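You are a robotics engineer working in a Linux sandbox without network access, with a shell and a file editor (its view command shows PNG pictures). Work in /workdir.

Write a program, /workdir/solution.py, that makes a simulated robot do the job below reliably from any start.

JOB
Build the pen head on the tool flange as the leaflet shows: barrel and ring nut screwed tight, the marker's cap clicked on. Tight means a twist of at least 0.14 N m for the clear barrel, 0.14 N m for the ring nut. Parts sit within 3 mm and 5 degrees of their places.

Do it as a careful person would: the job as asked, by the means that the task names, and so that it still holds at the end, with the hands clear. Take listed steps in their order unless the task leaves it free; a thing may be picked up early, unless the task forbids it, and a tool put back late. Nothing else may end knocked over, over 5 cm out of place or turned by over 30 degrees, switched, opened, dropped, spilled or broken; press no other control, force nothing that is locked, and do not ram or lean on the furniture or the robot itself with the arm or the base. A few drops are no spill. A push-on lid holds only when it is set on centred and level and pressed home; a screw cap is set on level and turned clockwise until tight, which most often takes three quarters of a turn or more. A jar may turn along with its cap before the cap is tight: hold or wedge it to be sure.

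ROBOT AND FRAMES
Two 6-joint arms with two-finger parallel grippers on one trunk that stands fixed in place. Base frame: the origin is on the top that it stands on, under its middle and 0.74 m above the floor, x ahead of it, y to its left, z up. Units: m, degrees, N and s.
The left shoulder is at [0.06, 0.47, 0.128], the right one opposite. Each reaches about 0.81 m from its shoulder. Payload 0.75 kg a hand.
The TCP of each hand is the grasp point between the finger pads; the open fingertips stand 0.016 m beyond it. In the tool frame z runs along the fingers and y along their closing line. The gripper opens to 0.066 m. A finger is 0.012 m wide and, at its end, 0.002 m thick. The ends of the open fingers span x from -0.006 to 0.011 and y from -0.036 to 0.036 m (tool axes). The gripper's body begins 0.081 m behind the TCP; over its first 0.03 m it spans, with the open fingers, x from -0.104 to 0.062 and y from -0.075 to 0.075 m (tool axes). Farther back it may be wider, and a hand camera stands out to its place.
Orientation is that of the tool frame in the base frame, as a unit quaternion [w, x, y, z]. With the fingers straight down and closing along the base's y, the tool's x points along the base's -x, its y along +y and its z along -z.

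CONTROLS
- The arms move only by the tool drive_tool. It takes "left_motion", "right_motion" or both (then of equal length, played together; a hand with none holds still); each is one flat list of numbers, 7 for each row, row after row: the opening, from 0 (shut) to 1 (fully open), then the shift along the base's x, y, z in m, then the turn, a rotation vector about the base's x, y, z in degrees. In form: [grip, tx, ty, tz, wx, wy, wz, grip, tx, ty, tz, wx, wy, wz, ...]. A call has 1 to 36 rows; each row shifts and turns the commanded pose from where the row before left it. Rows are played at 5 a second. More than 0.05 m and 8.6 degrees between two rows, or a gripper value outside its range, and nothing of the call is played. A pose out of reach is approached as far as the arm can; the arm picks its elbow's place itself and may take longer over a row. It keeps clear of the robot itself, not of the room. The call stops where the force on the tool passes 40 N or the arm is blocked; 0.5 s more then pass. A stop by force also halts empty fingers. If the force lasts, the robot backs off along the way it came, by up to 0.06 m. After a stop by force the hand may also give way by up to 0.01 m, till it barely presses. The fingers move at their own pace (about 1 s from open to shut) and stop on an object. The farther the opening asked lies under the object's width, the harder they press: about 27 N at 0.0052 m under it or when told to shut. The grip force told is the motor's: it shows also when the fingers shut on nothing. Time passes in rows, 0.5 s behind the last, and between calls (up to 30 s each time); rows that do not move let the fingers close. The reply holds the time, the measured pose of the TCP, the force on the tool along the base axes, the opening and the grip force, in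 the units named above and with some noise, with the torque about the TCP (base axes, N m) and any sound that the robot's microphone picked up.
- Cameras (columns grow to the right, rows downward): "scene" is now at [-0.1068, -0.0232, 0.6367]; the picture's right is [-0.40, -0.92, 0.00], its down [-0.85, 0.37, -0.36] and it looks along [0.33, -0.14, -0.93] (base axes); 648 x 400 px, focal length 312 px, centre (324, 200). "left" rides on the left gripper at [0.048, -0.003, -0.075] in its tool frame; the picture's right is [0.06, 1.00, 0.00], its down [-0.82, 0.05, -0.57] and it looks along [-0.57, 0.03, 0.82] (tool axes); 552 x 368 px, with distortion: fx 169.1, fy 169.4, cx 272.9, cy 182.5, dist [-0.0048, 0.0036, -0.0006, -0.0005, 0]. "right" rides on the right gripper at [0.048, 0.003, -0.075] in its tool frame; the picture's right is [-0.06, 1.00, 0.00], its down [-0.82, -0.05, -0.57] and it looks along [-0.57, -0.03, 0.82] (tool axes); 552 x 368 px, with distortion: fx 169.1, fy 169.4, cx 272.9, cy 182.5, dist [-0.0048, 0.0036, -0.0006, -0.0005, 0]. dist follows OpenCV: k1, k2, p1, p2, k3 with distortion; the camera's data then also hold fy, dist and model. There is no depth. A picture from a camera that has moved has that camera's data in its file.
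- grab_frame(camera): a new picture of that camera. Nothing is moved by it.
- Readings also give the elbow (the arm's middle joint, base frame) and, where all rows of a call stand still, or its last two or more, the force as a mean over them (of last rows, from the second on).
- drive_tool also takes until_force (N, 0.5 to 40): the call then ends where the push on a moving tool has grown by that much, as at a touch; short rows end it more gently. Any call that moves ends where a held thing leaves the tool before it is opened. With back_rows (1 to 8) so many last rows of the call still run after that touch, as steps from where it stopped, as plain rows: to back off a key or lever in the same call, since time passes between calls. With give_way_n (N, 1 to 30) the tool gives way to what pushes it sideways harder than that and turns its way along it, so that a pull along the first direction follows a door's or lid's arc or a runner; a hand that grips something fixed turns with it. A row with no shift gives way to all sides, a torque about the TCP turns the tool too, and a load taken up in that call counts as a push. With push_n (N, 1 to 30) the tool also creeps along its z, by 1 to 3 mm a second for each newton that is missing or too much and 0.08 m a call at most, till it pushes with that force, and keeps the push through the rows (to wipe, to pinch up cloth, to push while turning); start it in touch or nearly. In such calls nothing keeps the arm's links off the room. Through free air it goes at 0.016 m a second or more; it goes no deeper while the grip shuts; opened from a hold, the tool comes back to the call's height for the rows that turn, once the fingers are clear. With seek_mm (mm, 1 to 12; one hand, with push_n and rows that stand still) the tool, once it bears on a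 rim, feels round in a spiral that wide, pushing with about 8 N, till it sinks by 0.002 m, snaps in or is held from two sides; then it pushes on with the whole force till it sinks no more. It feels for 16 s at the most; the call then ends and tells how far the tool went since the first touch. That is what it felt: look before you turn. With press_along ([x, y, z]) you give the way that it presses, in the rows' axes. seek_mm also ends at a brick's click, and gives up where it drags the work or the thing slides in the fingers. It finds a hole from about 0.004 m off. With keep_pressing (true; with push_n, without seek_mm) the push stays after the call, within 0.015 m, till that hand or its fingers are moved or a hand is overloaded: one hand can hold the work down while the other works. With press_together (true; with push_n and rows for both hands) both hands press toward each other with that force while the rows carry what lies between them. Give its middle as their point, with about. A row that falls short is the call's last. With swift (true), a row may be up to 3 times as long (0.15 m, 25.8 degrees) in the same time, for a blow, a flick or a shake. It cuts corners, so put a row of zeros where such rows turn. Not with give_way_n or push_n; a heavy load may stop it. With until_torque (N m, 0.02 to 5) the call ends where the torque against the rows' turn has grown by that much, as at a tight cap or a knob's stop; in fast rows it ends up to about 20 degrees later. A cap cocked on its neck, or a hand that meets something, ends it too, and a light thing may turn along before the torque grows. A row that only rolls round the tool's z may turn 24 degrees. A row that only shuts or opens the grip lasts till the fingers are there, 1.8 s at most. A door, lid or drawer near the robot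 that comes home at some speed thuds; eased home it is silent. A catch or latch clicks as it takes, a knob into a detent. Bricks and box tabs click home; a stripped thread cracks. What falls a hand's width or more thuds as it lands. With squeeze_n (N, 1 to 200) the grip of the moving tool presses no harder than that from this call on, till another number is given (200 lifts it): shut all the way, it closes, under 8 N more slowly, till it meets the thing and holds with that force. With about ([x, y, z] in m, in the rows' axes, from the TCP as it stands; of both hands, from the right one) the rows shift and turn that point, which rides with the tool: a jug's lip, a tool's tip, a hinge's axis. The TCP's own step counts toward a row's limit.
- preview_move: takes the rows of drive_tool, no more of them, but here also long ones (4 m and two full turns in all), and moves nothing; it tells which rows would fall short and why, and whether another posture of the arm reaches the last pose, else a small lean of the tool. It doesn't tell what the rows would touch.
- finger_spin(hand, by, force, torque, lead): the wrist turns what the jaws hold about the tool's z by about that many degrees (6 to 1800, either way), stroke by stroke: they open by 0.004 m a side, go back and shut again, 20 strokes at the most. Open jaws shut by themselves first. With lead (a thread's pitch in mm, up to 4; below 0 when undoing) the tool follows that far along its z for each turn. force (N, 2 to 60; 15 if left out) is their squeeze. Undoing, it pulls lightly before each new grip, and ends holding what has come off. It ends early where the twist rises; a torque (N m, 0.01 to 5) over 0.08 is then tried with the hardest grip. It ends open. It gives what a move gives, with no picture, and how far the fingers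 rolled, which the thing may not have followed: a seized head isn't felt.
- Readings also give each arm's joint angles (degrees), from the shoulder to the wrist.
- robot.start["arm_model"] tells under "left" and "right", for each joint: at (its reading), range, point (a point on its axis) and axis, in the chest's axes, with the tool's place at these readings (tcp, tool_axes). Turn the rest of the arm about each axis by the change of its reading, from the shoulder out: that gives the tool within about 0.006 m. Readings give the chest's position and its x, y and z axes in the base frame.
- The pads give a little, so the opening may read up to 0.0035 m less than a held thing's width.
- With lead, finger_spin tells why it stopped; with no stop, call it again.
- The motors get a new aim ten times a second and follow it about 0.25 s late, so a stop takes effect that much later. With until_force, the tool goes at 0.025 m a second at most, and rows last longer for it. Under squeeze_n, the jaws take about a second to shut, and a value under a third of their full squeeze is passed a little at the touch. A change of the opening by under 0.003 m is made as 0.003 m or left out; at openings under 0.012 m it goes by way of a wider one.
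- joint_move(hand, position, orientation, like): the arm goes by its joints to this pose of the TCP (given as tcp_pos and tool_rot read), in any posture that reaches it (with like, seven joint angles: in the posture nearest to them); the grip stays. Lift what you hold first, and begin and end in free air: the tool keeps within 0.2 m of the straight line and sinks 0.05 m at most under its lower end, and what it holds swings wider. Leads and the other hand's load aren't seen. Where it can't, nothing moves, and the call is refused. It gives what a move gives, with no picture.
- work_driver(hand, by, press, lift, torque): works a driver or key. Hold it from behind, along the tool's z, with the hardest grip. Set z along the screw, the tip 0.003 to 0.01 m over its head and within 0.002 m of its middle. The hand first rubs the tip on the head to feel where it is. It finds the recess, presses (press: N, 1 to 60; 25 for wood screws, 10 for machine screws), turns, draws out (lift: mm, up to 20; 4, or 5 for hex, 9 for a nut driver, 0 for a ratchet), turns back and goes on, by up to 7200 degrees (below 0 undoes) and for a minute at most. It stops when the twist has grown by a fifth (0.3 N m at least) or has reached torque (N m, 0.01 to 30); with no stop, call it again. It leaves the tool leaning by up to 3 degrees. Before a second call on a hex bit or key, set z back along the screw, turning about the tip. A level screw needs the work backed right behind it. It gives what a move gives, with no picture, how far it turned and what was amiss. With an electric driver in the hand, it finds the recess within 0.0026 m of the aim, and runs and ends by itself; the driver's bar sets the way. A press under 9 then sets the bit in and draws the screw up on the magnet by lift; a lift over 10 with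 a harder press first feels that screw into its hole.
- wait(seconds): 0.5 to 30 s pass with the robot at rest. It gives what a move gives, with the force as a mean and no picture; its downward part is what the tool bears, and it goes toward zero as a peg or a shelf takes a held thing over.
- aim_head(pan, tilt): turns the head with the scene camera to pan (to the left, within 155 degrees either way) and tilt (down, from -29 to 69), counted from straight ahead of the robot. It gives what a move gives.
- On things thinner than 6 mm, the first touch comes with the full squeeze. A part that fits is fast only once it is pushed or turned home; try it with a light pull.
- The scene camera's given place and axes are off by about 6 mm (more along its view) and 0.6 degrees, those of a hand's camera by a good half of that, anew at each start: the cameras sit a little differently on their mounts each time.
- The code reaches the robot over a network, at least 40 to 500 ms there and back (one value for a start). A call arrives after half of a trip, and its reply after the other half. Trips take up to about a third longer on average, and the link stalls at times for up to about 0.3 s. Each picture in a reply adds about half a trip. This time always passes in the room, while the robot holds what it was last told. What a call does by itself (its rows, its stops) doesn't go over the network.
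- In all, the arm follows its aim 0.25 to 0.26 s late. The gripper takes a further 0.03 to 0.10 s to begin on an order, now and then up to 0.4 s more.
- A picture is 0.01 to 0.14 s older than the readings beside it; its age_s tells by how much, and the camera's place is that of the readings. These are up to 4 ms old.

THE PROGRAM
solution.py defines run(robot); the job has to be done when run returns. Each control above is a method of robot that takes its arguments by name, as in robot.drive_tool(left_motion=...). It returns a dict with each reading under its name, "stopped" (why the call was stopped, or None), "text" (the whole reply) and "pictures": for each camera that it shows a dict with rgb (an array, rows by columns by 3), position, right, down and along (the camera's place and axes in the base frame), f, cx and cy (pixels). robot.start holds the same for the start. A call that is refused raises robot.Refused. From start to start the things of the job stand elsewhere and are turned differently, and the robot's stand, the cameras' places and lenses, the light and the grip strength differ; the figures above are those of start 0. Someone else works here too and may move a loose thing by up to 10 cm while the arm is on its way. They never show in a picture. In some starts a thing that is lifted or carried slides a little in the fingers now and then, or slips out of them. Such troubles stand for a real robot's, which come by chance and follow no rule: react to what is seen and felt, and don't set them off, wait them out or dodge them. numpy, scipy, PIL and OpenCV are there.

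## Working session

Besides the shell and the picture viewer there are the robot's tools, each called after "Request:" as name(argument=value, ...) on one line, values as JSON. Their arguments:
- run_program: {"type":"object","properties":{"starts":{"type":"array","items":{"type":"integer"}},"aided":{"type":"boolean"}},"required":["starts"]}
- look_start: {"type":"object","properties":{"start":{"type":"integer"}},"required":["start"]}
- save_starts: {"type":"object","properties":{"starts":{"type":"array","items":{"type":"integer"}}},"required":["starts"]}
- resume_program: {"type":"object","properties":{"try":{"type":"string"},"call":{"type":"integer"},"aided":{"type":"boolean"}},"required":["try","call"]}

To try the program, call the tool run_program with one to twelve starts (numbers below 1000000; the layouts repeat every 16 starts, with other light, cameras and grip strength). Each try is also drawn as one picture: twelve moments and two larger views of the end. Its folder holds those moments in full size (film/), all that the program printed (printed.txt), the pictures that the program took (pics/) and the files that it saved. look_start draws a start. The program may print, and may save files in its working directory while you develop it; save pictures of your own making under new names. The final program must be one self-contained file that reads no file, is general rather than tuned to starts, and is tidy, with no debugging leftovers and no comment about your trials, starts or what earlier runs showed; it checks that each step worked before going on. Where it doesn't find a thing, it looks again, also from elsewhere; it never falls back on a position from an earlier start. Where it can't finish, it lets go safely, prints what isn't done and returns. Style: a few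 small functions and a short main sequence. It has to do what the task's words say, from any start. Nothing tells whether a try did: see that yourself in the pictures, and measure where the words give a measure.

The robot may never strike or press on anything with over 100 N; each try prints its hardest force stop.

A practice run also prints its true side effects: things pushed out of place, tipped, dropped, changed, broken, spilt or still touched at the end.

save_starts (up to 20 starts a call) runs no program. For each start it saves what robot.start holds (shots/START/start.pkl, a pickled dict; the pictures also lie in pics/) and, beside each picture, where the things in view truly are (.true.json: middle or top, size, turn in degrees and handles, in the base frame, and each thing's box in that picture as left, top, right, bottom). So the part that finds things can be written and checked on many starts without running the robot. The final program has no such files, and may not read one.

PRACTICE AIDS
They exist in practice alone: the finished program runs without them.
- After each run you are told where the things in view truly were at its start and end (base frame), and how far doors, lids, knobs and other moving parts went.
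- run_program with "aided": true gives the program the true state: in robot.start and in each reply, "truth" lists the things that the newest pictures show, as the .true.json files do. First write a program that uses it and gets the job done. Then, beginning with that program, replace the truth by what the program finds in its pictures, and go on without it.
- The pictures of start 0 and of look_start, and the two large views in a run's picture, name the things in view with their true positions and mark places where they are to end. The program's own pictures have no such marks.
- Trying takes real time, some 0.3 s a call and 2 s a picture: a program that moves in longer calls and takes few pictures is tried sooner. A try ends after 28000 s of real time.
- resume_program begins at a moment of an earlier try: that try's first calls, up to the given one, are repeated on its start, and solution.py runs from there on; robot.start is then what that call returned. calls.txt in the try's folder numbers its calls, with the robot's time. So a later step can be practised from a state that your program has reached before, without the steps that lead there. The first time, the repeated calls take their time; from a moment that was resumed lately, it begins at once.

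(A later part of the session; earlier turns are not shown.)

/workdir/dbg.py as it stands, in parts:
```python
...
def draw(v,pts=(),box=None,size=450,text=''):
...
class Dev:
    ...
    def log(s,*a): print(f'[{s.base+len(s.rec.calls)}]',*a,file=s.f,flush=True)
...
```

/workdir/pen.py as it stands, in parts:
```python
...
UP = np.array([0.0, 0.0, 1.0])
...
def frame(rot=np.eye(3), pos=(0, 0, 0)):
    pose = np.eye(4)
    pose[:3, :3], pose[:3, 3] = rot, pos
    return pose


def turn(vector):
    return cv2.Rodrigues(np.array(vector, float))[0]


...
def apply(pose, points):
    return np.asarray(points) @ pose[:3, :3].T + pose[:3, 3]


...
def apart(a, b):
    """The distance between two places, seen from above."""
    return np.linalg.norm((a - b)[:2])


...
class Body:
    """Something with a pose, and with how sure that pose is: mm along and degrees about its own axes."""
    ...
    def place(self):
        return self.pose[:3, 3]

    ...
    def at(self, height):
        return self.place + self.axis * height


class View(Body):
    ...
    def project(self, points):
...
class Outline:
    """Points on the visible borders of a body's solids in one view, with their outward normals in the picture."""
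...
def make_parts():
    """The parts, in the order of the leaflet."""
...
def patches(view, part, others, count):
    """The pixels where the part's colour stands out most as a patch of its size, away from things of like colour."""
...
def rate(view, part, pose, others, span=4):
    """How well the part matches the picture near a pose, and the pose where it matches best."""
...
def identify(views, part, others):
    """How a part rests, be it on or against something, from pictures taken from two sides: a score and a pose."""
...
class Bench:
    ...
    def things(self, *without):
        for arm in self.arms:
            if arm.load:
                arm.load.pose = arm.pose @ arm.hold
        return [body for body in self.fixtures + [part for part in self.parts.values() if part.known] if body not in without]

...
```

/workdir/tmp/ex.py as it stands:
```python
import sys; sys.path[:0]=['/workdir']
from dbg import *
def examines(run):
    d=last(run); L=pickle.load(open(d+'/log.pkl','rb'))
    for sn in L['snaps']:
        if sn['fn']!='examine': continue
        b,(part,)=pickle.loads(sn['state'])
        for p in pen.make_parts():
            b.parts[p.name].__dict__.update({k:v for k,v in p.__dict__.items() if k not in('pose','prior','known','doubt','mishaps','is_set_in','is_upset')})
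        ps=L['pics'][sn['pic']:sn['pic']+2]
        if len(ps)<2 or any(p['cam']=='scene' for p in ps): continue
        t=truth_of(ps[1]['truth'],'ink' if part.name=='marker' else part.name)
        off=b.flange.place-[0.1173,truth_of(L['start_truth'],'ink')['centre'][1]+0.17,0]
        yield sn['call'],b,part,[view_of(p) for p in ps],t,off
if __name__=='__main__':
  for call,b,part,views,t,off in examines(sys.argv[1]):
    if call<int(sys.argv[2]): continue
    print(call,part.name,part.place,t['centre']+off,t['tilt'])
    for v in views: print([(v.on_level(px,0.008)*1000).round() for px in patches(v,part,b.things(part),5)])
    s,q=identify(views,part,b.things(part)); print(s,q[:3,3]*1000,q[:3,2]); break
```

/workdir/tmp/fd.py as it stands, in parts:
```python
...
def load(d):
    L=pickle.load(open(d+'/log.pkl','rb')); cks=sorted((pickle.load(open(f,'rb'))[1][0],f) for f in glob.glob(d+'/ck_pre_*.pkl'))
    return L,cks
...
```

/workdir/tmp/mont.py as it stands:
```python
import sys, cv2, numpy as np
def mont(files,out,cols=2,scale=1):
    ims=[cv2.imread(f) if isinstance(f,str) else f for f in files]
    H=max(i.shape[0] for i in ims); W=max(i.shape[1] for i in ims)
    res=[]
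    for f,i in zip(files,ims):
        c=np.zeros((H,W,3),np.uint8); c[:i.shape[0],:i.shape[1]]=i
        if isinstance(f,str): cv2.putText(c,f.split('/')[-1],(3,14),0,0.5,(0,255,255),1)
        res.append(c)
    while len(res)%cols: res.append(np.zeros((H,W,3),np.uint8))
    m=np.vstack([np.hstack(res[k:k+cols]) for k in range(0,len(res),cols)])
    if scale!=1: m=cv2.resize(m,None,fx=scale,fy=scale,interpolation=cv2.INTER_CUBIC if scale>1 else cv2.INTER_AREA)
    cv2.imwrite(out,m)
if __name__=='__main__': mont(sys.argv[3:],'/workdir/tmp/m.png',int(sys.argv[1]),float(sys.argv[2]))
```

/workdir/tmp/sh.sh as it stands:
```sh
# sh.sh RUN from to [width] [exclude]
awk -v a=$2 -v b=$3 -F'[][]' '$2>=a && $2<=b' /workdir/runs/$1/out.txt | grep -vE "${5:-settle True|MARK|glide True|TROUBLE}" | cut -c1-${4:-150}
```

```bash
cd /workdir; cat > tmp/ex2.py <<'E'
import sys; sys.path[:0]=['/workdir','/workdir/tmp']
from ex import *
ims=[]
for run,calls in eval(sys.argv[1]):
  for call,b,part,views,t,off in examines(run):
    if not any(c-20<call<=c for c in calls): continue
    s,q=identify(views,part,b.things(part)); fl=q@frame(turn([np.pi,0,0]),UP*part.length)
    R=[[round(float(rate(v,part,p,b.things(part),6)[0]),2) for v in views] for p in (q,fl)]
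    print(run,call,part.name,t['tilt'],t['yaw'],'score',round(s,2),q[:3,2],R)
    for v in views:
        B=Body(part.solids,q); o=Outline(v,B,[B],through=()); c=v.project(B.at(part.length/2))
        ims.append(draw(v,[v.project(o.world)[::3]],box=(*c,40+part.length*300),size=300,text=f'{call}'))
mont(ims,'tmp/m.png',4)
E
python3 tmp/ex2.py "[('040_start201',(988,1189,1041)),('040_start204',(590,640,690))]"; sh tmp/sh.sh 040_start204 567 1100 | grep -E "examine|begin (take|put)|PRINT|close_on|glide False" | awk '/begin take/{l=$0;next} /close_on/{print l;next} {print}' | cut -c1-125 | head -30
```

```text
040_start201 979 nut 90 -90.0 score 0.62 [-1.  0.  0.] [[0.71, 0.35], [0.68, 0.15]]
040_start201 1032 nut 180 6.0 score 1.1 [ 0. -0. -1.] [[1.12, 0.88], [0.49, 0.53]]
040_start201 1181 nut 90 -91.0 score 0.58 [-1.  0.  0.] [[0.75, 0.34], [0.74, 0.13]]
040_start204 581 bush 180 -78.0 score 1.27 [ 0. -0. -1.] [[1.25, 1.14], [1.11, 1.12]]
[567] PRINT Setback: the bush slipped out of the fingers.
[590]     examine bush n9 [ -90.7 -147.4   16.1] ax[ 0. -0.] z-1.00 T[ -91.3 -146.    16. ] t180
[596]     begin take the bush: right n2 [  26. -186.   19.] yaw260 pitch40
[612]     begin put the bush down: right n2 [  15. -208.   21.] yaw240 pitch40
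[637]     examine bush n9 [ -97.3 -168.8   16.1] ax[ 0. -0.] z-1.00 T[ -97.3 -168.    16. ] t180
[643]     begin take the bush: right n2 [  20. -208.   19.] yaw260 pitch40
[663]     begin put the bush down: right n2 [  15. -208.   23.] yaw240 pitch41
[688]     examine bush n9 [ -97.8 -170.4   16.1] ax[ 0. -0.] z-1.00 T[ -98.3 -170.    16. ] t180
[694]     begin take the bush: right n2 [  19. -210.   19.] yaw260 pitch40
[714]     begin put the bush down: right n2 [  15. -208.   24.] yaw240 pitch41
[738]     examine bush n9 [ -98.2 -172.7    0.1] ax[0. 0.] z1.00 T[ -98.3 -172.    -0.1] t180
[756] PRINT Setback: the fingers missed the bush.
[785]     examine bush n9 [ -98.  -172.3   16.1] ax[ 0. -0.] z-1.00 T[ -98.3 -171.    16. ] t180
[791]     begin take the bush: right n2 [  19. -212.   19.] yaw260 pitch40
[805]     begin put the bush down: right n2 [  15. -208.   20.] yaw240 pitch40
[830]     examine bush n9 [ -98.3 -170.    16.1] ax[ 0. -0.] z-1.00 T[ -98.3 -169.    16. ] t180
[836]     begin take the bush: right n2 [  19. -210.   19.] yaw260 pitch40
[854]     begin put the bush down: right n2 [  15. -208.   22.] yaw240 pitch40
[879]     examine bush n9 [ -97.9 -169.6   16.1] ax[ 0. -0.] z-1.00 T[ -98.3 -169.    16. ] t180
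[885]     begin take the bush: right n2 [  19. -208.   19.] yaw260 pitch40
[900]     begin put the bush down: right n2 [  15. -208.   21.] yaw240 pitch40
[925]     examine bush n9 [ -98.9 -169.3   16.1] ax[ 0. -0.] z-1.00 T[ -99.3 -168.    16. ] t179
[931]     begin take the bush: right n2 [  18. -208.   19.] yaw260 pitch40
[949]     begin put the bush down: right n2 [  15. -208.   20.] yaw240 pitch40
[974]     examine bush n9 [ -98.  -170.8   16.1] ax[ 0. -0.] z-1.00 T[ -98.3 -169.    16. ] t180
[980]     begin take the bush: right n2 [  19. -210.   19.] yaw260 pitch40
[997]     begin put the bush down: right n2 [  15. -208.   21.] yaw240 pitch40
[1012] PRINT Setback: the bush does not get upright.
[1027]     examine bush n9 [ -99.1 -170.7   16.1] ax[ 0. -0.] z-1.00 T[ -99.3 -170.    16. ] t180
[1033]     begin take the bush: right n2 [  18. -210.   19.] yaw260 pitch40Traceback (most recent call last):
  File "/workdir/tmp/ex2.py", line 9, in <module>
    print(run,call,part.name,t['tilt'],t['yaw'],'score',round(s,2),q[:3,2],R)
                             ~^^^^^^^^
TypeError: 'NoneType' object is not subscriptable
```

View /workdir/tmp/m.png

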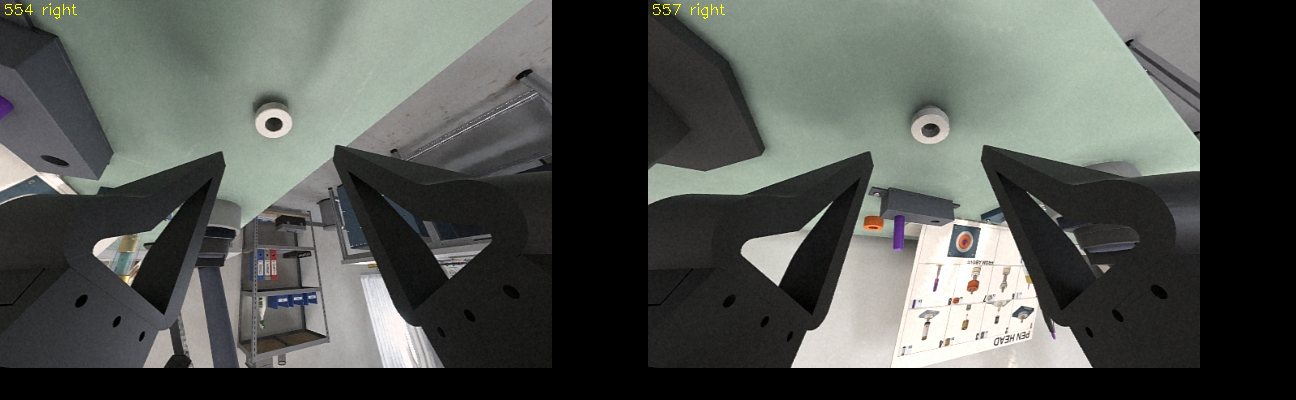

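```bash
cd /workdir; sed -i "s/    if not any(c-20<call<=c for c in calls): continue/    if not t or not any(c-20<call<=c for c in calls): continue/" tmp/ex2.py; python3 tmp/ex2.py "[('040_start201',(988,1189)),('040_start209',(812,860,910,960))]"; f(){ sh tmp/sh.sh $1 $2 $3 | grep -E "examine|begin (take|put)|PRINT|close_on|glide False|EVENT" | awk '/begin take/{l=$0;next} /close_on/{print l;next} {print}' | cut -c1-125 | head -$4; }; f 040_start209 787 1400 24; echo; sh tmp/sh.sh 040_start208 746 790 | grep -E "find bush|identify|PRINT"; echo; sh tmp/sh.sh 040_start200 560 640 | grep -vE "begin watch"|head -30
```

```text
040_start201 979 nut 90 -90.0 score 0.62 [-1.  0.  0.] [[0.71, 0.35], [0.68, 0.15]]
040_start201 1181 nut 90 -91.0 score 0.58 [-1.  0.  0.] [[0.75, 0.34], [0.74, 0.13]]
040_start209 800 cap 90 136.0 score 0.82 [0.71 0.71 0.  ] [[1.02, 0.49], [0.85, 0.48]]
040_start209 847 cap 180 87.0 score 1.06 [ 0. -0. -1.] [[1.0, 0.93], [0.43, 0.41]]
040_start209 899 cap 90 -90.0 score 1.03 [-1.  0.  0.] [[0.74, 1.12], [0.75, 0.75]]
040_start209 950 cap 180 -27.0 score 1.06 [ 0. -0. -1.] [[1.03, 0.92], [0.45, 0.41]]
[787] PRINT Setback: the cap slipped out of the fingers.
[809]     examine cap n9 [-110.6 -312.5    8.1] ax[40.5 40.5] z0.00 T[-105.6 -315.3    7. ] t90
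[815]     begin take the cap: right n2 [  36. -274.   18.] yaw46 pitch50
[830]     begin put the cap down: right n2 [  14. -229.   32.] yaw300 pitch-39
[856]     examine cap n9 [-102.3 -262.6   46. ] ax[ 0. -0.] z-1.00 T[ -98.3 -261.    46. ] t180
[868]     begin take the cap: right n2 [  11. -246.   30.] yaw210 pitch50
[884]     begin put the cap down: right n2 [   8. -240.   20.] yaw0 pitch-40
[909]     examine cap n10 [ -82.6 -261.3    7.4] ax[-57.3   0. ] z0.00 T[ -78.3 -260.     7. ] t90
[915]     begin take the cap: right n2 [   9. -240.   19.] yaw180 pitch40
[931]     begin put the cap down: right n2 [  13. -228.   32.] yaw300 pitch-47
[959]     examine cap n9 [-102.8 -258.7   46. ] ax[ 0. -0.] z-1.00 T[ -99.3 -261.    46. ] t180
[967]     begin take the cap: right n4 [  10. -249.   30.] yaw210 pitch50
[985]     begin put the cap down: right n2 [   8. -240.   21.] yaw0 pitch-40
[1010]     examine cap n10 [ -84.4 -255.8    7.4] ax[-57.3   0. ] z0.00 T[ -79.3 -255.     8. ] t90
[1016]     begin take the cap: right n2 [   5. -235.   19.] yaw181 pitch40
[1034]     begin put the cap down: right n2 [  13. -228.   33.] yaw300 pitch-45
[1051] PRINT Setback: the cap does not get upright.
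[1066]     examine cap n9 [-103.5 -258.3   46.1] ax[-2.7  2.7] z-1.00 T[ -99.2 -260.1   45.9] t180
[1077]     begin take the cap: right n2 [  13. -235.   30.] yaw150 pitch50
[1093]     begin put the cap down: right n2 [   8. -240.   20.] yaw0 pitch-37
[1118]     examine cap n10 [ -82.9 -260.6    7.4] ax[-57.3   0. ] z0.00 T[ -78.3 -260.     8. ] t90
[1124]     begin take the cap: right n2 [   9. -240.   19.] yaw181 pitch40
[1140]     begin put the cap down: right n2 [  53. -228.   31.] yaw300 pitch-48
[1167]     examine cap n9 [ -64.8 -258.9   44.3] ax[0.7 3.2] z-1.00 T[ -61.6 -260.3   46. ] t180

[746] PRINT Setback: the bush slipped out of the fingers.
[753]     find bush [  53.1 -257.5   14.5] ax[ 49.6 -28.6] T[  15.7 -190.    42. ] t0
[762]     identify 0.17
[762] PRINT Setback: the bush is not where it was seen.
[765]     find bush [ 91.5 -18.6  10. ] ax[-36.7  36.7] T[  27.9 -199.2   38.6] t0
[775]     identify 0.00
[775] PRINT Setback: the bush is not where it was seen.
[778]     find bush [  58.2 -251.4   14.5] ax[ 28.6 -49.6] T[  18.7 -187.    42. ] t0
[786]     identify 0.18
[786] PRINT Setback: the bush is not where it was seen.
[789]     find bush [ 91.5 -18.6  10. ] ax[-36.7  36.7] T[  27.9 -199.2   38.6] t0

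[561] set_in  right
[564]     DROP marker [124.  18. 222.] yaw210 pitch-0
[566] PRINT Setback: the marker slipped out of the fingers.
[566] back_off 
[573] locate  marker
[580]   fit39 marker s0.31 [ 6.7 -7.1 61.3] ax[ 0. -0.] T[ 5.7  7.  78. ] t13 flange s0.92
[580]   fit40 marker s0.33 [ 4.  -7.3 62.3] ax[2.  0.9] T[ 3.5  6.  78. ] t13 flange s0.92
[580]     is_on_flange False
[585]     find nut [ 69.1 116.1   0.1] ax[0. 0.] T[ 67.7 115.   -0.1] t0
[585]     find bush [  86.2 -213.6    9.9] ax[-45.  26.] T[  78.  -209.6    4.6] t0
[585]     find marker [ 13.1   5.1 128. ] ax[ 0. -0.] T[  5.7   7.  206. ] t13
[587]     begin look at the marker: left n2 [137.  98. 195.] yaw90 pitch25
[590]     begin look at the marker: left n2 [207.  20. 195.] yaw0 pitch25
[593]     identify 0.68
[593]     examine marker n8 [  8.2   9.7 151.3] ax[-9.9 -9. ] z-0.97 T[ 16.8  17.1 204.2] t13
[593] pick  marker
[596]     begin take the marker: left n3 [114.  17.  96.] yaw10 pitch-0
[608]     glide False n10 gap[  0.   -0.6 -39.7] f[-0.4, 5.0, 8.2]
[608] PRINT Setback: the fingers were stopped above the marker.
[608] back_off 
[620] locate  marker
[627]   fit41 marker s0.16 [ 8.3 -7.  59.3] ax[ 0. -0.] T[ 8.7 -2.  78. ] t13 flange s0.93
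[627]   fit42 marker s0.28 [ 3.2 -5.9 59.6] ax[ 4.4 -1. ] T[ 3.8 -0.9 78.2] t13 flange s0.93
[627]     is_on_flange False
[632]     find nut [ 69.1 116.1   0.1] ax[0. 0.] T[ 67.7 115.   -0.1] t0
[632]     find bush [  86.2 -213.6    9.9] ax[-45.  26.] T[  78.  -209.6    4.6] t0
[632]     find marker [5.3 5.2 6.3] ax[57. -6.] T[-54.9   4.7 142. ] t13
[634]     begin look at the marker: left n2 [139. 111. 176.] yaw120 pitch25
[637]     begin look at the marker: left n2 [ 95. -32. 176.] yaw210 pitch25
[640]     identify 0.00
```

View /workdir/tmp/m.png

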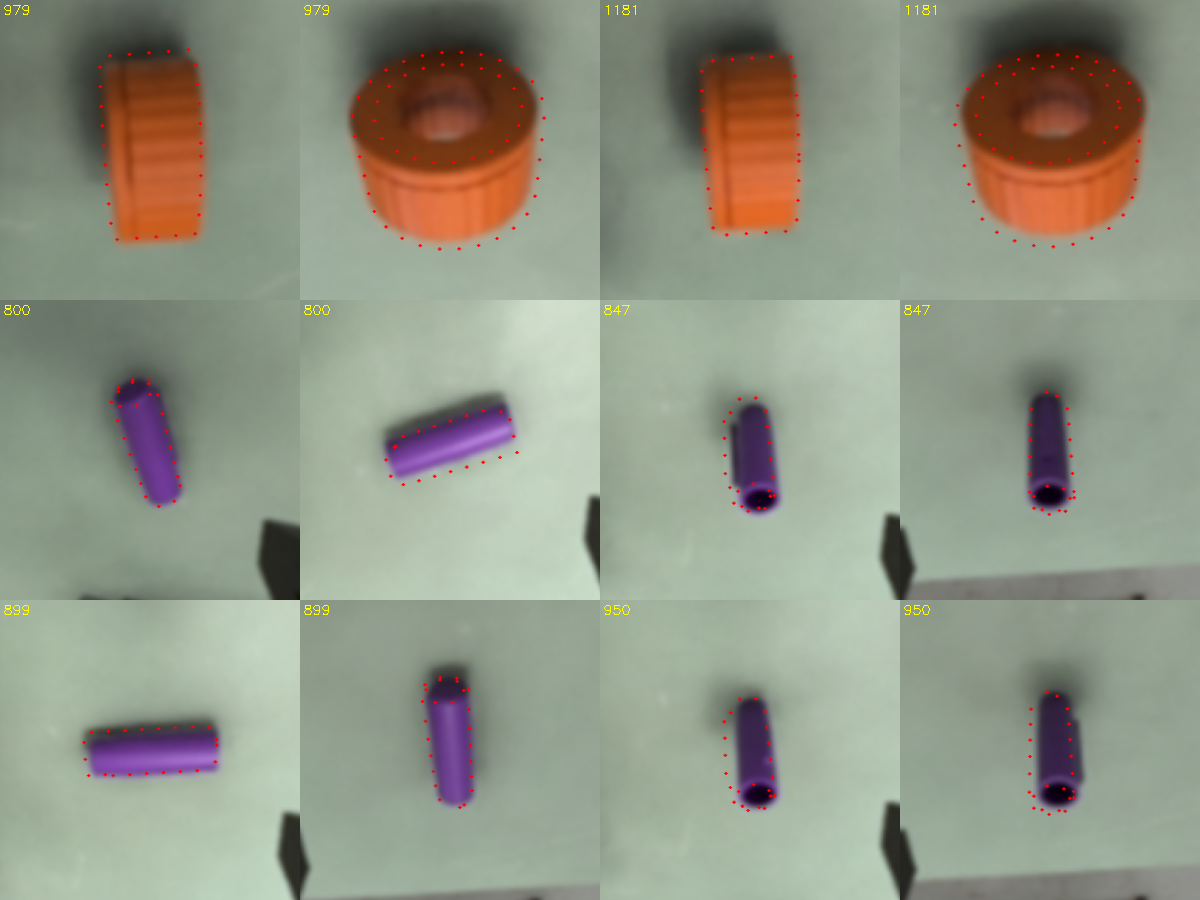

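```bash
cd /workdir; cat > tmp/mkset.py <<'E'
import sys; sys.path[:0]=['/workdir','/workdir/tmp']
from ex import *
S=[]
for d in sorted(sum([glob.glob('runs/'+g) for g in sys.argv[1:]],[])):
    if not os.path.exists(d+'/log.pkl'): continue
    seen=[]
    for call,b,part,views,t,off in examines(d[5:]):
        if not t: continue
        c=np.array(t['centre'])+off
        if apart(c,part.at(part.length/2))>0.07: continue
        key=(part.name,round(t['tilt']/10),*np.round(c[:2]/0.03),*np.round(views[0].place[:2]/0.05))
        if key in seen: continue
        seen.append(key)
        for v in views: v.arm=None; v.image=v.image.astype(np.float16)
        S.append(dict(run=d[5:],call=call,name=part.name,prior=part.pose,others=[(getattr(o,'name',None),None if hasattr(o,'name') else o.solids,o.pose) for o in b.things(part)],views=views,c=c,tilt=t['tilt'],yaw=t['yaw']))
pickle.dump(S,open('tmp/idset.pkl','wb')); print(len(S))
E
cat > tmp/ev.py <<'E'
import sys,os; os.environ['OMP_NUM_THREADS']=os.environ['OPENBLAS_NUM_THREADS']='1'; sys.path[:0]=['/workdir','/workdir/tmp']
from dbg import *
from multiprocessing import Pool
S=pickle.load(open('/workdir/tmp/idset.pkl','rb'))
def case(i):
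    s=S[i]; P={p.name:p for p in make_parts()}; part=P[s['name']]; part.pose=s['prior']
    for v in s['views']: v.image=v.image.astype(np.float32)
    return s,part,[Body(P[n].solids if n else so,q) for n,so,q in s['others']]
def one(i):
    cv2.setNumThreads(0); s,part,others=case(i); t0=time.process_time(); sc,q=identify(s['views'],part,others)
    e=np.linalg.norm(apply(q,UP*part.length/2)-s['c'])*1000; tilt=np.degrees(np.arccos(np.clip(q[2,2],-1,1)))
    dt=abs(tilt-s['tilt']); dt=min(dt,abs(180-tilt-s['tilt'])) if part.is_faint else dt
    return i,sc,e,tilt,dt,time.process_time()-t0
if __name__=='__main__':
    I=[i for i,s in enumerate(S) if not sys.argv[1:] or s['name'] in sys.argv[1:] or str(i) in sys.argv[1:]]
    R=Pool(2).map(one,I,1); bad=0
    for i,sc,e,tilt,dt,cpu in R:
        s=S[i]
        if sc<0.4 or e>8 or dt>15: bad+=1; print(i,s['run'],s['call'],s['name'],(s['c']*1000).round(),f"t{s['tilt']} -> s{sc:.2f} e{e:.0f} t{tilt:.0f}")
    print(bad,'bad of',len(R),'cpu',np.mean([r[-1] for r in R]).round(1))
E
python3 tmp/mkset.py '030*' '03[6-9]*' '040*'; time python3 tmp/ev.py
```

```text
148
12 030_start4 117 spring [ 121. -145.    8.] t90 -> s0.21 e62 t50
15 030_start4 1009 bush [  67. -274.    8.] t0 -> s0.29 e65 t109
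25 030_start5 1088 cap [  63. -161.   23.] t0 -> s0.69 e2 t173
35 030_start7 907 nut [  68. -349.   22.] t59 -> s0.54 e9 t90
65 040_start200 585 marker [126.  26. 142.] t13 -> s0.68 e54 t166
66 040_start200 632 marker [129.  17. 142.] t13 -> s0.00 e149 t90
67 040_start200 789 marker [129.  17. 142.] t13 -> s0.00 e149 t90
68 040_start200 857 marker [129.  17. 142.] t13 -> s0.66 e55 t167
69 040_start200 978 marker [129.  17. 142.] t13 -> s0.00 e145 t90
70 040_start200 1103 marker [128.  15. 142.] t13 -> s0.00 e149 t90
71 040_start200 1299 marker [128.  14. 142.] t13 -> s0.49 e54 t171
72 040_start200 1613 marker [112.  14. 142.] t13 -> s0.24 e47 t172
98 040_start202 244 barrel [179. 101.  17.] t92 -> s0.00 e3 t92
99 040_start202 498 marker [ 147. -134.   30.] t105 -> s0.97 e51 t95
100 040_start202 593 marker [ 147. -134.   30.] t105 -> s0.83 e50 t84
101 040_start202 663 marker [ 149. -134.   30.] t105 -> s0.73 e48 t84
113 040_start204 729 bush [  23. -202.    8.] t180 -> s1.25 e1 t0
120 040_start206 550 bush [  -3. -244.    8.] t0 -> s0.50 e68 t93
125 040_start208 888 bush [ 143. -221.   42.] t0 -> s0.18 e109 t143
126 040_start208 1181 bush [ 143. -221.   42.] t0 -> s0.45 e126 t163
146 040_start211 530 marker [ 143. -117.   28.] t103 -> s0.00 e26 t90
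21 bad of 148 cpu 4.1
real	5m7.490s
user	10m6.108s
sys	0m1.154s
```

```bash
cd /workdir; cat > tmp/evs.py <<'E'
import sys; sys.path[:0]=['/workdir','/workdir/tmp']
from ev import *
def pic(i):
    s,part,others=case(i); sc,q=identify(s['views'],part,others); ims=[]
    for v in s['views']:
        B=Body(part.solids,q); o=Outline(v,B,[B],through=()); c=v.project(s['c'])
        ims.append(draw(v,[v.project(o.world)[::4],patches(v,part,others,3)],box=(*c,40+part.length*500),size=250,text=f'{i} {sc:.2f}'))
    return ims
if __name__=='__main__': mont(sum(Pool(2).map(pic,map(int,sys.argv[1:])),[]),'tmp/m.png',6)
E
python3 tmp/evs.py 15 25 35 65 98 99 113 125 146
```

```text
(no output)
```

View /workdir/tmp/m.png

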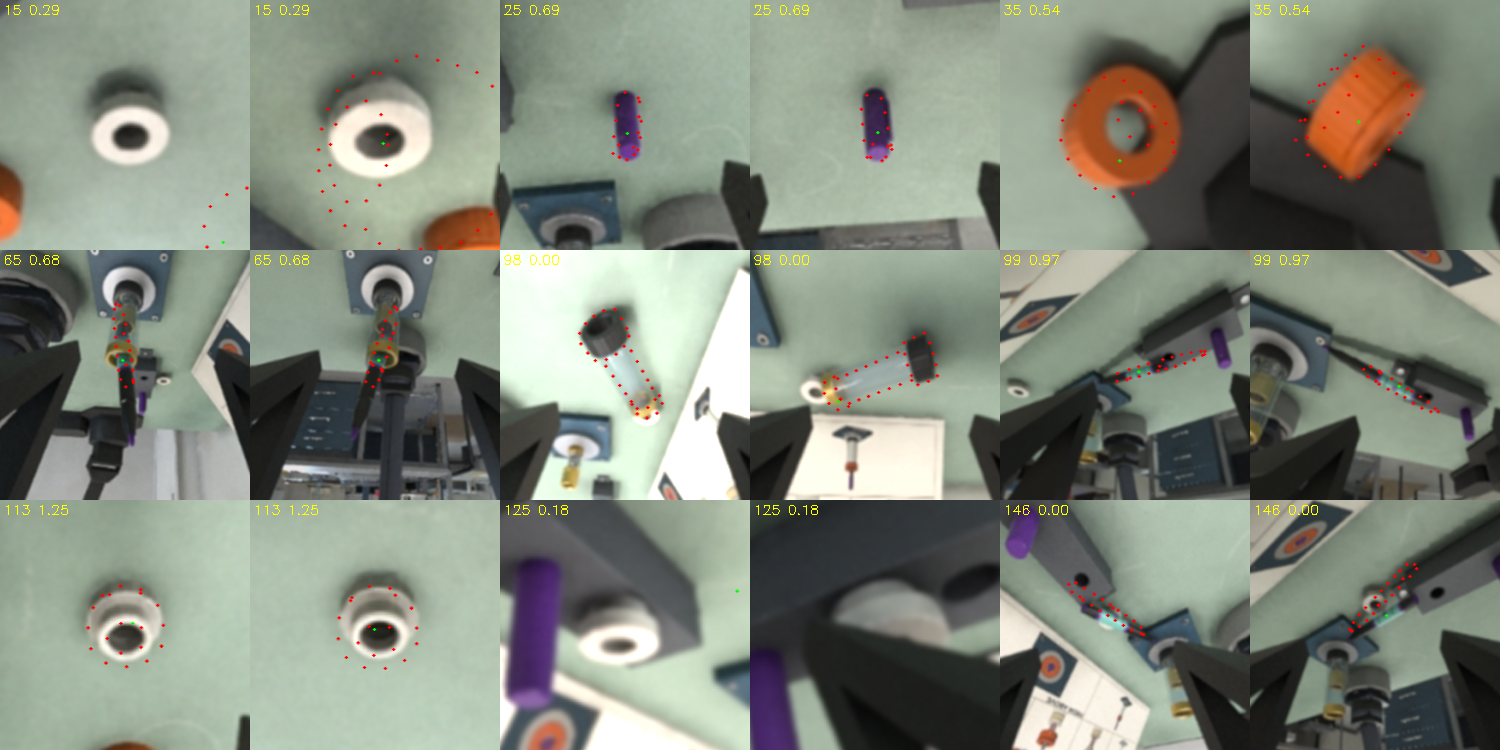

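```bash
cd /workdir; cat > tmp/slips.py <<'E'
import sys,glob,pickle,os,numpy as np
sys.path[:0]=['/workdir']; import pen
np.set_printoptions(suppress=True,precision=0)
n=0
for d in sorted(sum([glob.glob('runs/'+g) for g in sys.argv[1:]],[])):
    if not os.path.exists(d+'/out.txt'): continue
    T=open(d+'/out.txt').read()
    if 'DROP' in T or 'survey' not in T: continue
    n+=1
    for l in T.split('\n'):
        if 'PRINT' in l and 'slipped' in l:
            L=pickle.load(open(d+'/log.pkl','rb')); c=int(l[1:l.index(']')]); name=l.split('the ')[1].split()[0]; k,a,r,tag=L['calls'][c-1]
            h='left' if 'left_motion' in a else 'right'; rows=np.reshape(a[h+'_motion'],(-1,7))
            t=[x for p in L['pics'] if p['call']>c for x in (p['truth'] or []) if ('ink' if name=='marker' else name) in x['name']][:1]
            print(d[5:],c,name,tag,len(rows),'rows',rows[:,1:4].sum(0)*1000,(r['stopped'] or '')[11:17],'at',np.array(r[h+'_tcp_pos'])*1000,'->',t and (np.array(t[0]['centre'])*1000,t[0]['tilt']))
print(n,'runs')
E
python3 tmp/slips.py '01*' '02*' '039*' | sed 's/array//'
```

```text
020_start4 132 plunger set_in 5 rows [ 0.  1. 68.] row 5  at [141. 169. 143.] -> (([108., 172.,  11.]), 90)
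026_start1 109 plunger set_in 5 rows [-0. -0. 67.] row 5  at [146. 141. 140.] -> (([39., 58., 11.]), 90)
026_start1 193 plunger put_down 20 rows [-40.  -6. -11.] row 14 at [ 87. 259.  65.] -> (([108., 292.,  11.]), 90)
026_start1 453 plunger set_in 11 rows [ 108. -239.   27.] row 7  at [ 86. 110.  92.] -> (([ 20., 163.,  11.]), 90)
026_start9 437 bush set_in 11 rows [ -17. -268.   -6.] row 11 at [120. -25. 235.] -> (([117., -30., 122.]), 0)
027_start11 406 bush put_down 16 rows [  37. -168.  -11.] row 9  at [  -0. -186.   73.] -> (([  -6., -157.,   13.]), 64)
027_start14 170 barrel pick 3 rows [ 2. -1. 12.] row 3  at [ 99. 149.  49.] -> (([ 95., 157.,  17.]), 92)
029_start21 101 plunger pick 20 rows [50. 40. 90.] row 7  at [ 53. 239. 109.] -> (([ 36., 276.,  11.]), 90)
039_start103 104 plunger set_in 5 rows [ 0. -0. 67.] row 1  at [ -47. -199.   82.] -> (([ -17., -192.,   11.]), 90)
039_start107 115 plunger set_in 13 rows [  72. -290.   29.] row 4  at [ 71. 161.  85.] -> (([ 57., 221.,  12.]), 0)
44 runs
```

```bash
cd /workdir && wc -l src/*.py pen.py && cat build.sh && cat src/a_base.py src/b_arm.py
```

```text
    96 src/a_base.py
   196 src/b_arm.py
    48 src/c_shapes.py
   251 src/d_vision.py
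   145 src/d_zparts.py
    49 src/e_calib.py
   187 src/f_bench.py
   248 src/g_hands.py
   318 src/h_build.py
  1538 pen.py
  3076 total
cd /workdir; cat src/*.py > pen.py
import collections
import heapq
import itertools

import cv2
import numpy as np
from scipy.optimize import least_squares
from scipy.spatial import ConvexHull
from scipy.spatial.transform import Rotation

MM = 0.001
DEG = np.pi / 180
UP = np.array([0.0, 0.0, 1.0])


class Trouble(Exception):
    """A step did not work out."""


def pairs(items):
    return zip(items, items[1:])


def ranked(options):
    """Tuples by their first entry, highest first."""
    return sorted(options, key=lambda option: -option[0])


# ---------------------------------------------------------------- frames

def frame(rot=np.eye(3), pos=(0, 0, 0)):
    pose = np.eye(4)
    pose[:3, :3], pose[:3, 3] = rot, pos
    return pose


def turn(vector):
    return cv2.Rodrigues(np.array(vector, float))[0]


def turn_between(new, old):
    return Rotation.from_matrix(new[:3, :3] @ old[:3, :3].T).as_rotvec()


def apply(pose, points):
    return np.asarray(points) @ pose[:3, :3].T + pose[:3, 3]


def inverse(pose):
    return frame(pose[:3, :3].T, -pose[:3, :3].T @ pose[:3, 3])


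def unit(vectors):
    vectors = np.asarray(vectors, float)
    return vectors / (np.linalg.norm(vectors, axis=-1, keepdims=True) + 1e-12)


def moved(pose, shift=(0, 0, 0), rotation=(0, 0, 0), about=None):
    """The pose turned about a point (its own origin if none is given), then shifted."""
    about = pose[:3, 3] if about is None else about
    rot = turn(rotation)
    return frame(rot @ pose[:3, :3], rot @ (pose[:3, 3] - about) + about + shift)


def swing(old, new):
    """The shortest turn that takes one direction into another."""
    axis = np.cross(unit(old), unit(new))
    return unit(axis) * np.arctan2(np.linalg.norm(axis), unit(old) @ unit(new))


def angle(a, b):
    return np.linalg.norm(swing(a, b))


def apart(a, b):
    """The distance between two places, seen from above."""
    return np.linalg.norm((a - b)[:2])


def along(pos, axis=UP):
    """A frame at pos whose z is the axis."""
    return frame(turn(swing(UP, axis)), pos)


def heading(yaw):
    return np.array([np.cos(yaw), np.sin(yaw), 0.0])


def hand_pose(pos, yaw, pitch=0.0):
    """Fingers down with the camera on the side of yaw; pitch leans the wrist toward that side."""
    x = heading(yaw)
    return frame(np.c_[x, np.cross(-UP, x), -UP] @ turn([0, -pitch, 0]), pos)


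def pose_gap(new, old):
    return np.r_[new[:3, 3] - old[:3, 3], turn_between(new, old)]


# ---------------------------------------------------------------- arms

FULL_OPENING = 66 * MM
FRICTION_BAND = np.array([0.3, 0.65, 0.35, 0, 0, 0]) * DEG
LEEWAY = [np.r_[shift, 0, 0, 0] * MM for shift in ((5, 0, -3), (-5, 5, 0), (-5, -5, 0), (5, -5, 0))]


class Arm:
    """One arm: kinematics with calibrated joint offsets, and moves that servo on the readings."""

    def __init__(self, robot, name):
        self.robot, self.name = robot, name
        model = robot.start['arm_model'][name]
        self.joints = [i for i, axis in enumerate(model['axis']) if any(axis)]
        chest = np.array(robot.start['chest position'])
        self.axes = unit(np.array(model['axis'])[self.joints])
        self.points = np.array(model['point'])[self.joints] + chest
        self.zero = np.array(model['at'])[self.joints] * DEG
        self.limits = np.array(model['range'])[self.joints] * DEG
        self.tool = frame(Rotation.from_matrix(np.array(model['tool_axes']).T).as_matrix(), model['tcp'] + chest)
        self.shoulder = self.points[1]
        self.side = np.sign(self.shoulder[1])
        self.offsets = np.zeros(6)
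        self.lag = np.zeros(6)
        self.grip = 1.0
        self.twin = self.load = self.hold = None
        self.heard, self.mishaps = '', []
        self.take(robot.start)
        self.mount = inverse(self.pose) @ camera_pose(robot.start['pictures'][name])

    def forward(self, q):
        """The tool's pose and the Jacobian at these joint angles."""
        pose, axes, points = np.eye(4), [], []
        for axis, point, change in zip(self.axes, self.points, q - self.zero):
            axes.append(pose[:3, :3] @ axis)
            points.append(apply(pose, point))
            rot = turn(axis * change)
            pose = pose @ frame(rot, point - rot @ point)
        pose = pose @ self.tool
        return pose, np.vstack([np.cross(axes, pose[:3, 3] - points).T, np.transpose(axes)])

    def solve(self, goal, q, rounds=40):
        """Joint angles near q that give the pose, and whether they do."""
        for _ in range(rounds):
            pose, jacobian = self.forward(q)
            gap = pose_gap(goal, pose)
            if np.abs(gap).max() < 2e-5:
                break
            step = np.linalg.solve(jacobian.T @ jacobian + 1e-5 * np.eye(6), jacobian.T @ gap)
            q = q + step / max(1.0, np.abs(step).max() / 0.5)
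        return q, np.abs(gap).max() < MM

    def posture(self, goal, margin=3 * DEG):
        """The readings at which the hand is truly at the goal, elbow up and wrist unflipped; None if out of reach."""
        wrist = apply(goal, [0, 0, -0.2]) - self.shoulder
        ahead = self.points[4] - self.shoulder
        bearing = np.arctan2(wrist[1], wrist[0]) - np.arctan2(ahead[1], ahead[0])
        seed = np.array([self.zero[0] + bearing * self.axes[0][2], 0, 110 * DEG, 0, 60 * DEG, 0])
        seed[5] = -turn_between(self.forward(seed)[0], goal) @ self.forward(seed)[1][3:, 5]
        q, solved = self.solve(goal, seed)
        if q[4] < 0:
            q = q + [0, 0, 0, np.pi, -2 * q[4], np.pi]
        q = (q - self.offsets + np.pi) % (2 * np.pi) - np.pi
        inside = np.all((q > self.limits[:, 0] + margin) & (q < self.limits[:, 1] - margin))
        return q if solved and inside and q[2] > 15 * DEG else None

    def forearm(self, pose):
        """Points roughly along the forearm."""
        wrist = apply(pose, [0, 0, -0.2])
        return np.linspace(wrist, np.r_[self.shoulder[:2], max(wrist[2], 0.38)], 10)

    def can(self, goal):
        """Whether the hand reaches a pose with the wrist well bent."""
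        q = self.posture(goal, 8 * DEG)
        return q is not None and q[4] > 15 * DEG

    def take(self, reply):
        w, x, y, z = reply[self.name + '_tool_rot']
        read = frame(Rotation.from_quat([x, y, z, w]).as_matrix(), reply[self.name + '_tcp_pos'])
        self.q = self.solve(read, np.array(reply[self.name + '_joint angles'])[self.joints] * DEG, 4)[0]
        self.width, self.torque = reply[self.name + '_grip_width'], reply[self.name + '_moment'][2]
        self.heard += str(reply.get('heard', ''))
        self.reply = reply
        if self.load and self.width < min(self.load.waist, self.load.length) / 2:
            part, self.load = self.load, None
            part.pose, part.known = self.pose @ self.hold, False
            raise Trouble(f'the {part.name} slipped out of the fingers')

    @property
    def pose(self):
        return self.forward(self.q + self.offsets)[0]

    def roll(self, q):
        """How far the last joint is turned clockwise, seen from behind the fingers."""
        return q[5] * np.sign(self.axes[5] @ self.tool[:3, 2])

    def motion(self, steps):
        """Steps of shift and turn (radians) at the present grip, as the robot takes them."""
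        rows = [[self.grip, *step[:3], *np.degrees(step[3:])] for step in np.array(steps, float)]
        return {self.name + '_motion': np.ravel(rows).tolist()}

    def drive(self, steps, **options):
        for first in range(0, len(steps), 36):
            reply = self.robot.drive_tool(**self.motion(steps[first:first + 36]), **options)
            self.take(reply)
            self.twin.take(reply)
            if reply['stopped']:
                break
        return reply

    def way(self, start, end, stride, sweep=8 * DEG):
        """Poses between two postures: along a straight line, turning as the joints would."""
        begin, finish = self.forward(start)[0][:3, 3], self.forward(end)[0][:3, 3]
        rows = int(np.linalg.norm(finish - begin) / stride) + 1
        while True:
            poses = [frame(self.forward(start + (end - start) * t)[0][:3, :3], begin + (finish - begin) * t)
                     for t in np.linspace(0, 1, rows + 1)]
            if max(np.linalg.norm(turn_between(b, a)) for a, b in pairs(poses)) < sweep:
                return poses
            rows += 1 + rows // 4

    def steps(self, goals, *limits):
        """The steps that lead through true poses, straight from each to the next."""
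        postures = [self.q, *map(self.posture, goals)]
        if any(q is None for q in postures):
            raise Trouble(f'the {self.name} hand cannot reach {goals[-1][:3, 3].round(3)}')
        return [pose_gap(b, a) for start, end in pairs(postures) for a, b in pairs(self.way(start, end, *limits))]

    def may(self, *goals):
        """Whether the robot, which keeps clear of itself, lets the hand go through these poses and around the last."""
        steps = self.steps(goals, 0.2, 30 * DEG)[:32] + LEEWAY
        return 'fall short' not in self.robot.preview_move(**self.motion(steps))['text']

    def mishaps_at(self, pose):
        """How often something has gone wrong with the hand posed much like this."""
        gaps = [pose_gap(pose, other) for other in self.mishaps]
        return sum(np.linalg.norm(gap[:2]) < 0.025 and np.linalg.norm(gap[3:]) < 18 * DEG for gap in gaps)

    def move(self, *goals, stride=0.03, **options):
        before = self.q
        reply = self.drive(self.steps(goals, stride) + [np.zeros(6)] * 2, **options)
        self.lag = np.clip(self.lag + self.q - before, -FRICTION_BAND, FRICTION_BAND)
        return reply

    def nudge(self, gap, **options):
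        """A small move that also takes up the friction of joints that turn back. The wrist, which moves in
        jerks, is left alone while the hand's direction is good enough."""
        jacobian = self.forward(self.q + self.offsets)[1]
        if np.linalg.norm(gap[3:]) < 0.8 * DEG and np.linalg.norm(gap[:3]) < 3 * MM:
            wanted = np.r_[np.linalg.solve(jacobian[:3, :3], gap[:3]), 0, 0, 0]
        else:
            wanted = np.linalg.solve(jacobian.T @ jacobian + 1e-5 * np.eye(6), jacobian.T @ gap)
        slack = np.sign(wanted) * FRICTION_BAND - self.lag
        order = wanted + 0.6 * slack * np.minimum(np.abs(wanted) / (0.2 * DEG), 1)
        before = self.q
        step = pose_gap(self.forward(before + order)[0], self.forward(before)[0])
        rows = int(max(np.linalg.norm(step[:3]) / (6 * MM), np.linalg.norm(step[3:]) / (3 * DEG))) + 1
        reply = self.drive([step / rows] * rows, **options)
        if 'out of reach' in reply['text'] and gap[2] < 3 * MM:
            raise Trouble(f'the {self.name} arm is in its own way')
        went = self.q - before
        self.lag = np.clip(self.lag + order + 2 * went * (np.abs(went) > 0.1 * DEG), -FRICTION_BAND, FRICTION_BAND)
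        return reply

    def settle(self, goal, within=1 * MM, tries=10):
        """Nudge until the hand is at a true pose; height counts half."""
        for _ in range(tries):
            gap = pose_gap(goal, self.pose)
            if np.linalg.norm(gap[:3] * [1, 1, 0.5]) < within and np.linalg.norm(gap[3:]) < DEG:
                return True
            self.nudge(gap)
        return False

    @property
    def foot(self):
        """Where the lower end of the load is."""
        return (self.pose @ self.hold)[:3, 3]

    def putting(self, place):
        """The pose of the hand that holds its load upright with the lower end at a place."""
        return moved(self.pose, place - self.foot, swing((self.pose @ self.hold)[:3, 2], UP), about=self.foot)

    def look(self):
        picture = self.robot.grab_frame(camera=self.name)['pictures'][self.name]
        return View(picture, self.pose @ self.mount, self)

    def open_to(self, width, **options):
        self.grip = float(np.clip(width / FULL_OPENING, 0, 1))
        return self.drive(np.zeros((2, 6)), **options)


def camera_pose(picture):
    axes = np.c_[picture['right'], picture['down'], picture['along']]
    return frame(Rotation.from_matrix(axes).as_matrix(), picture['position'])
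```

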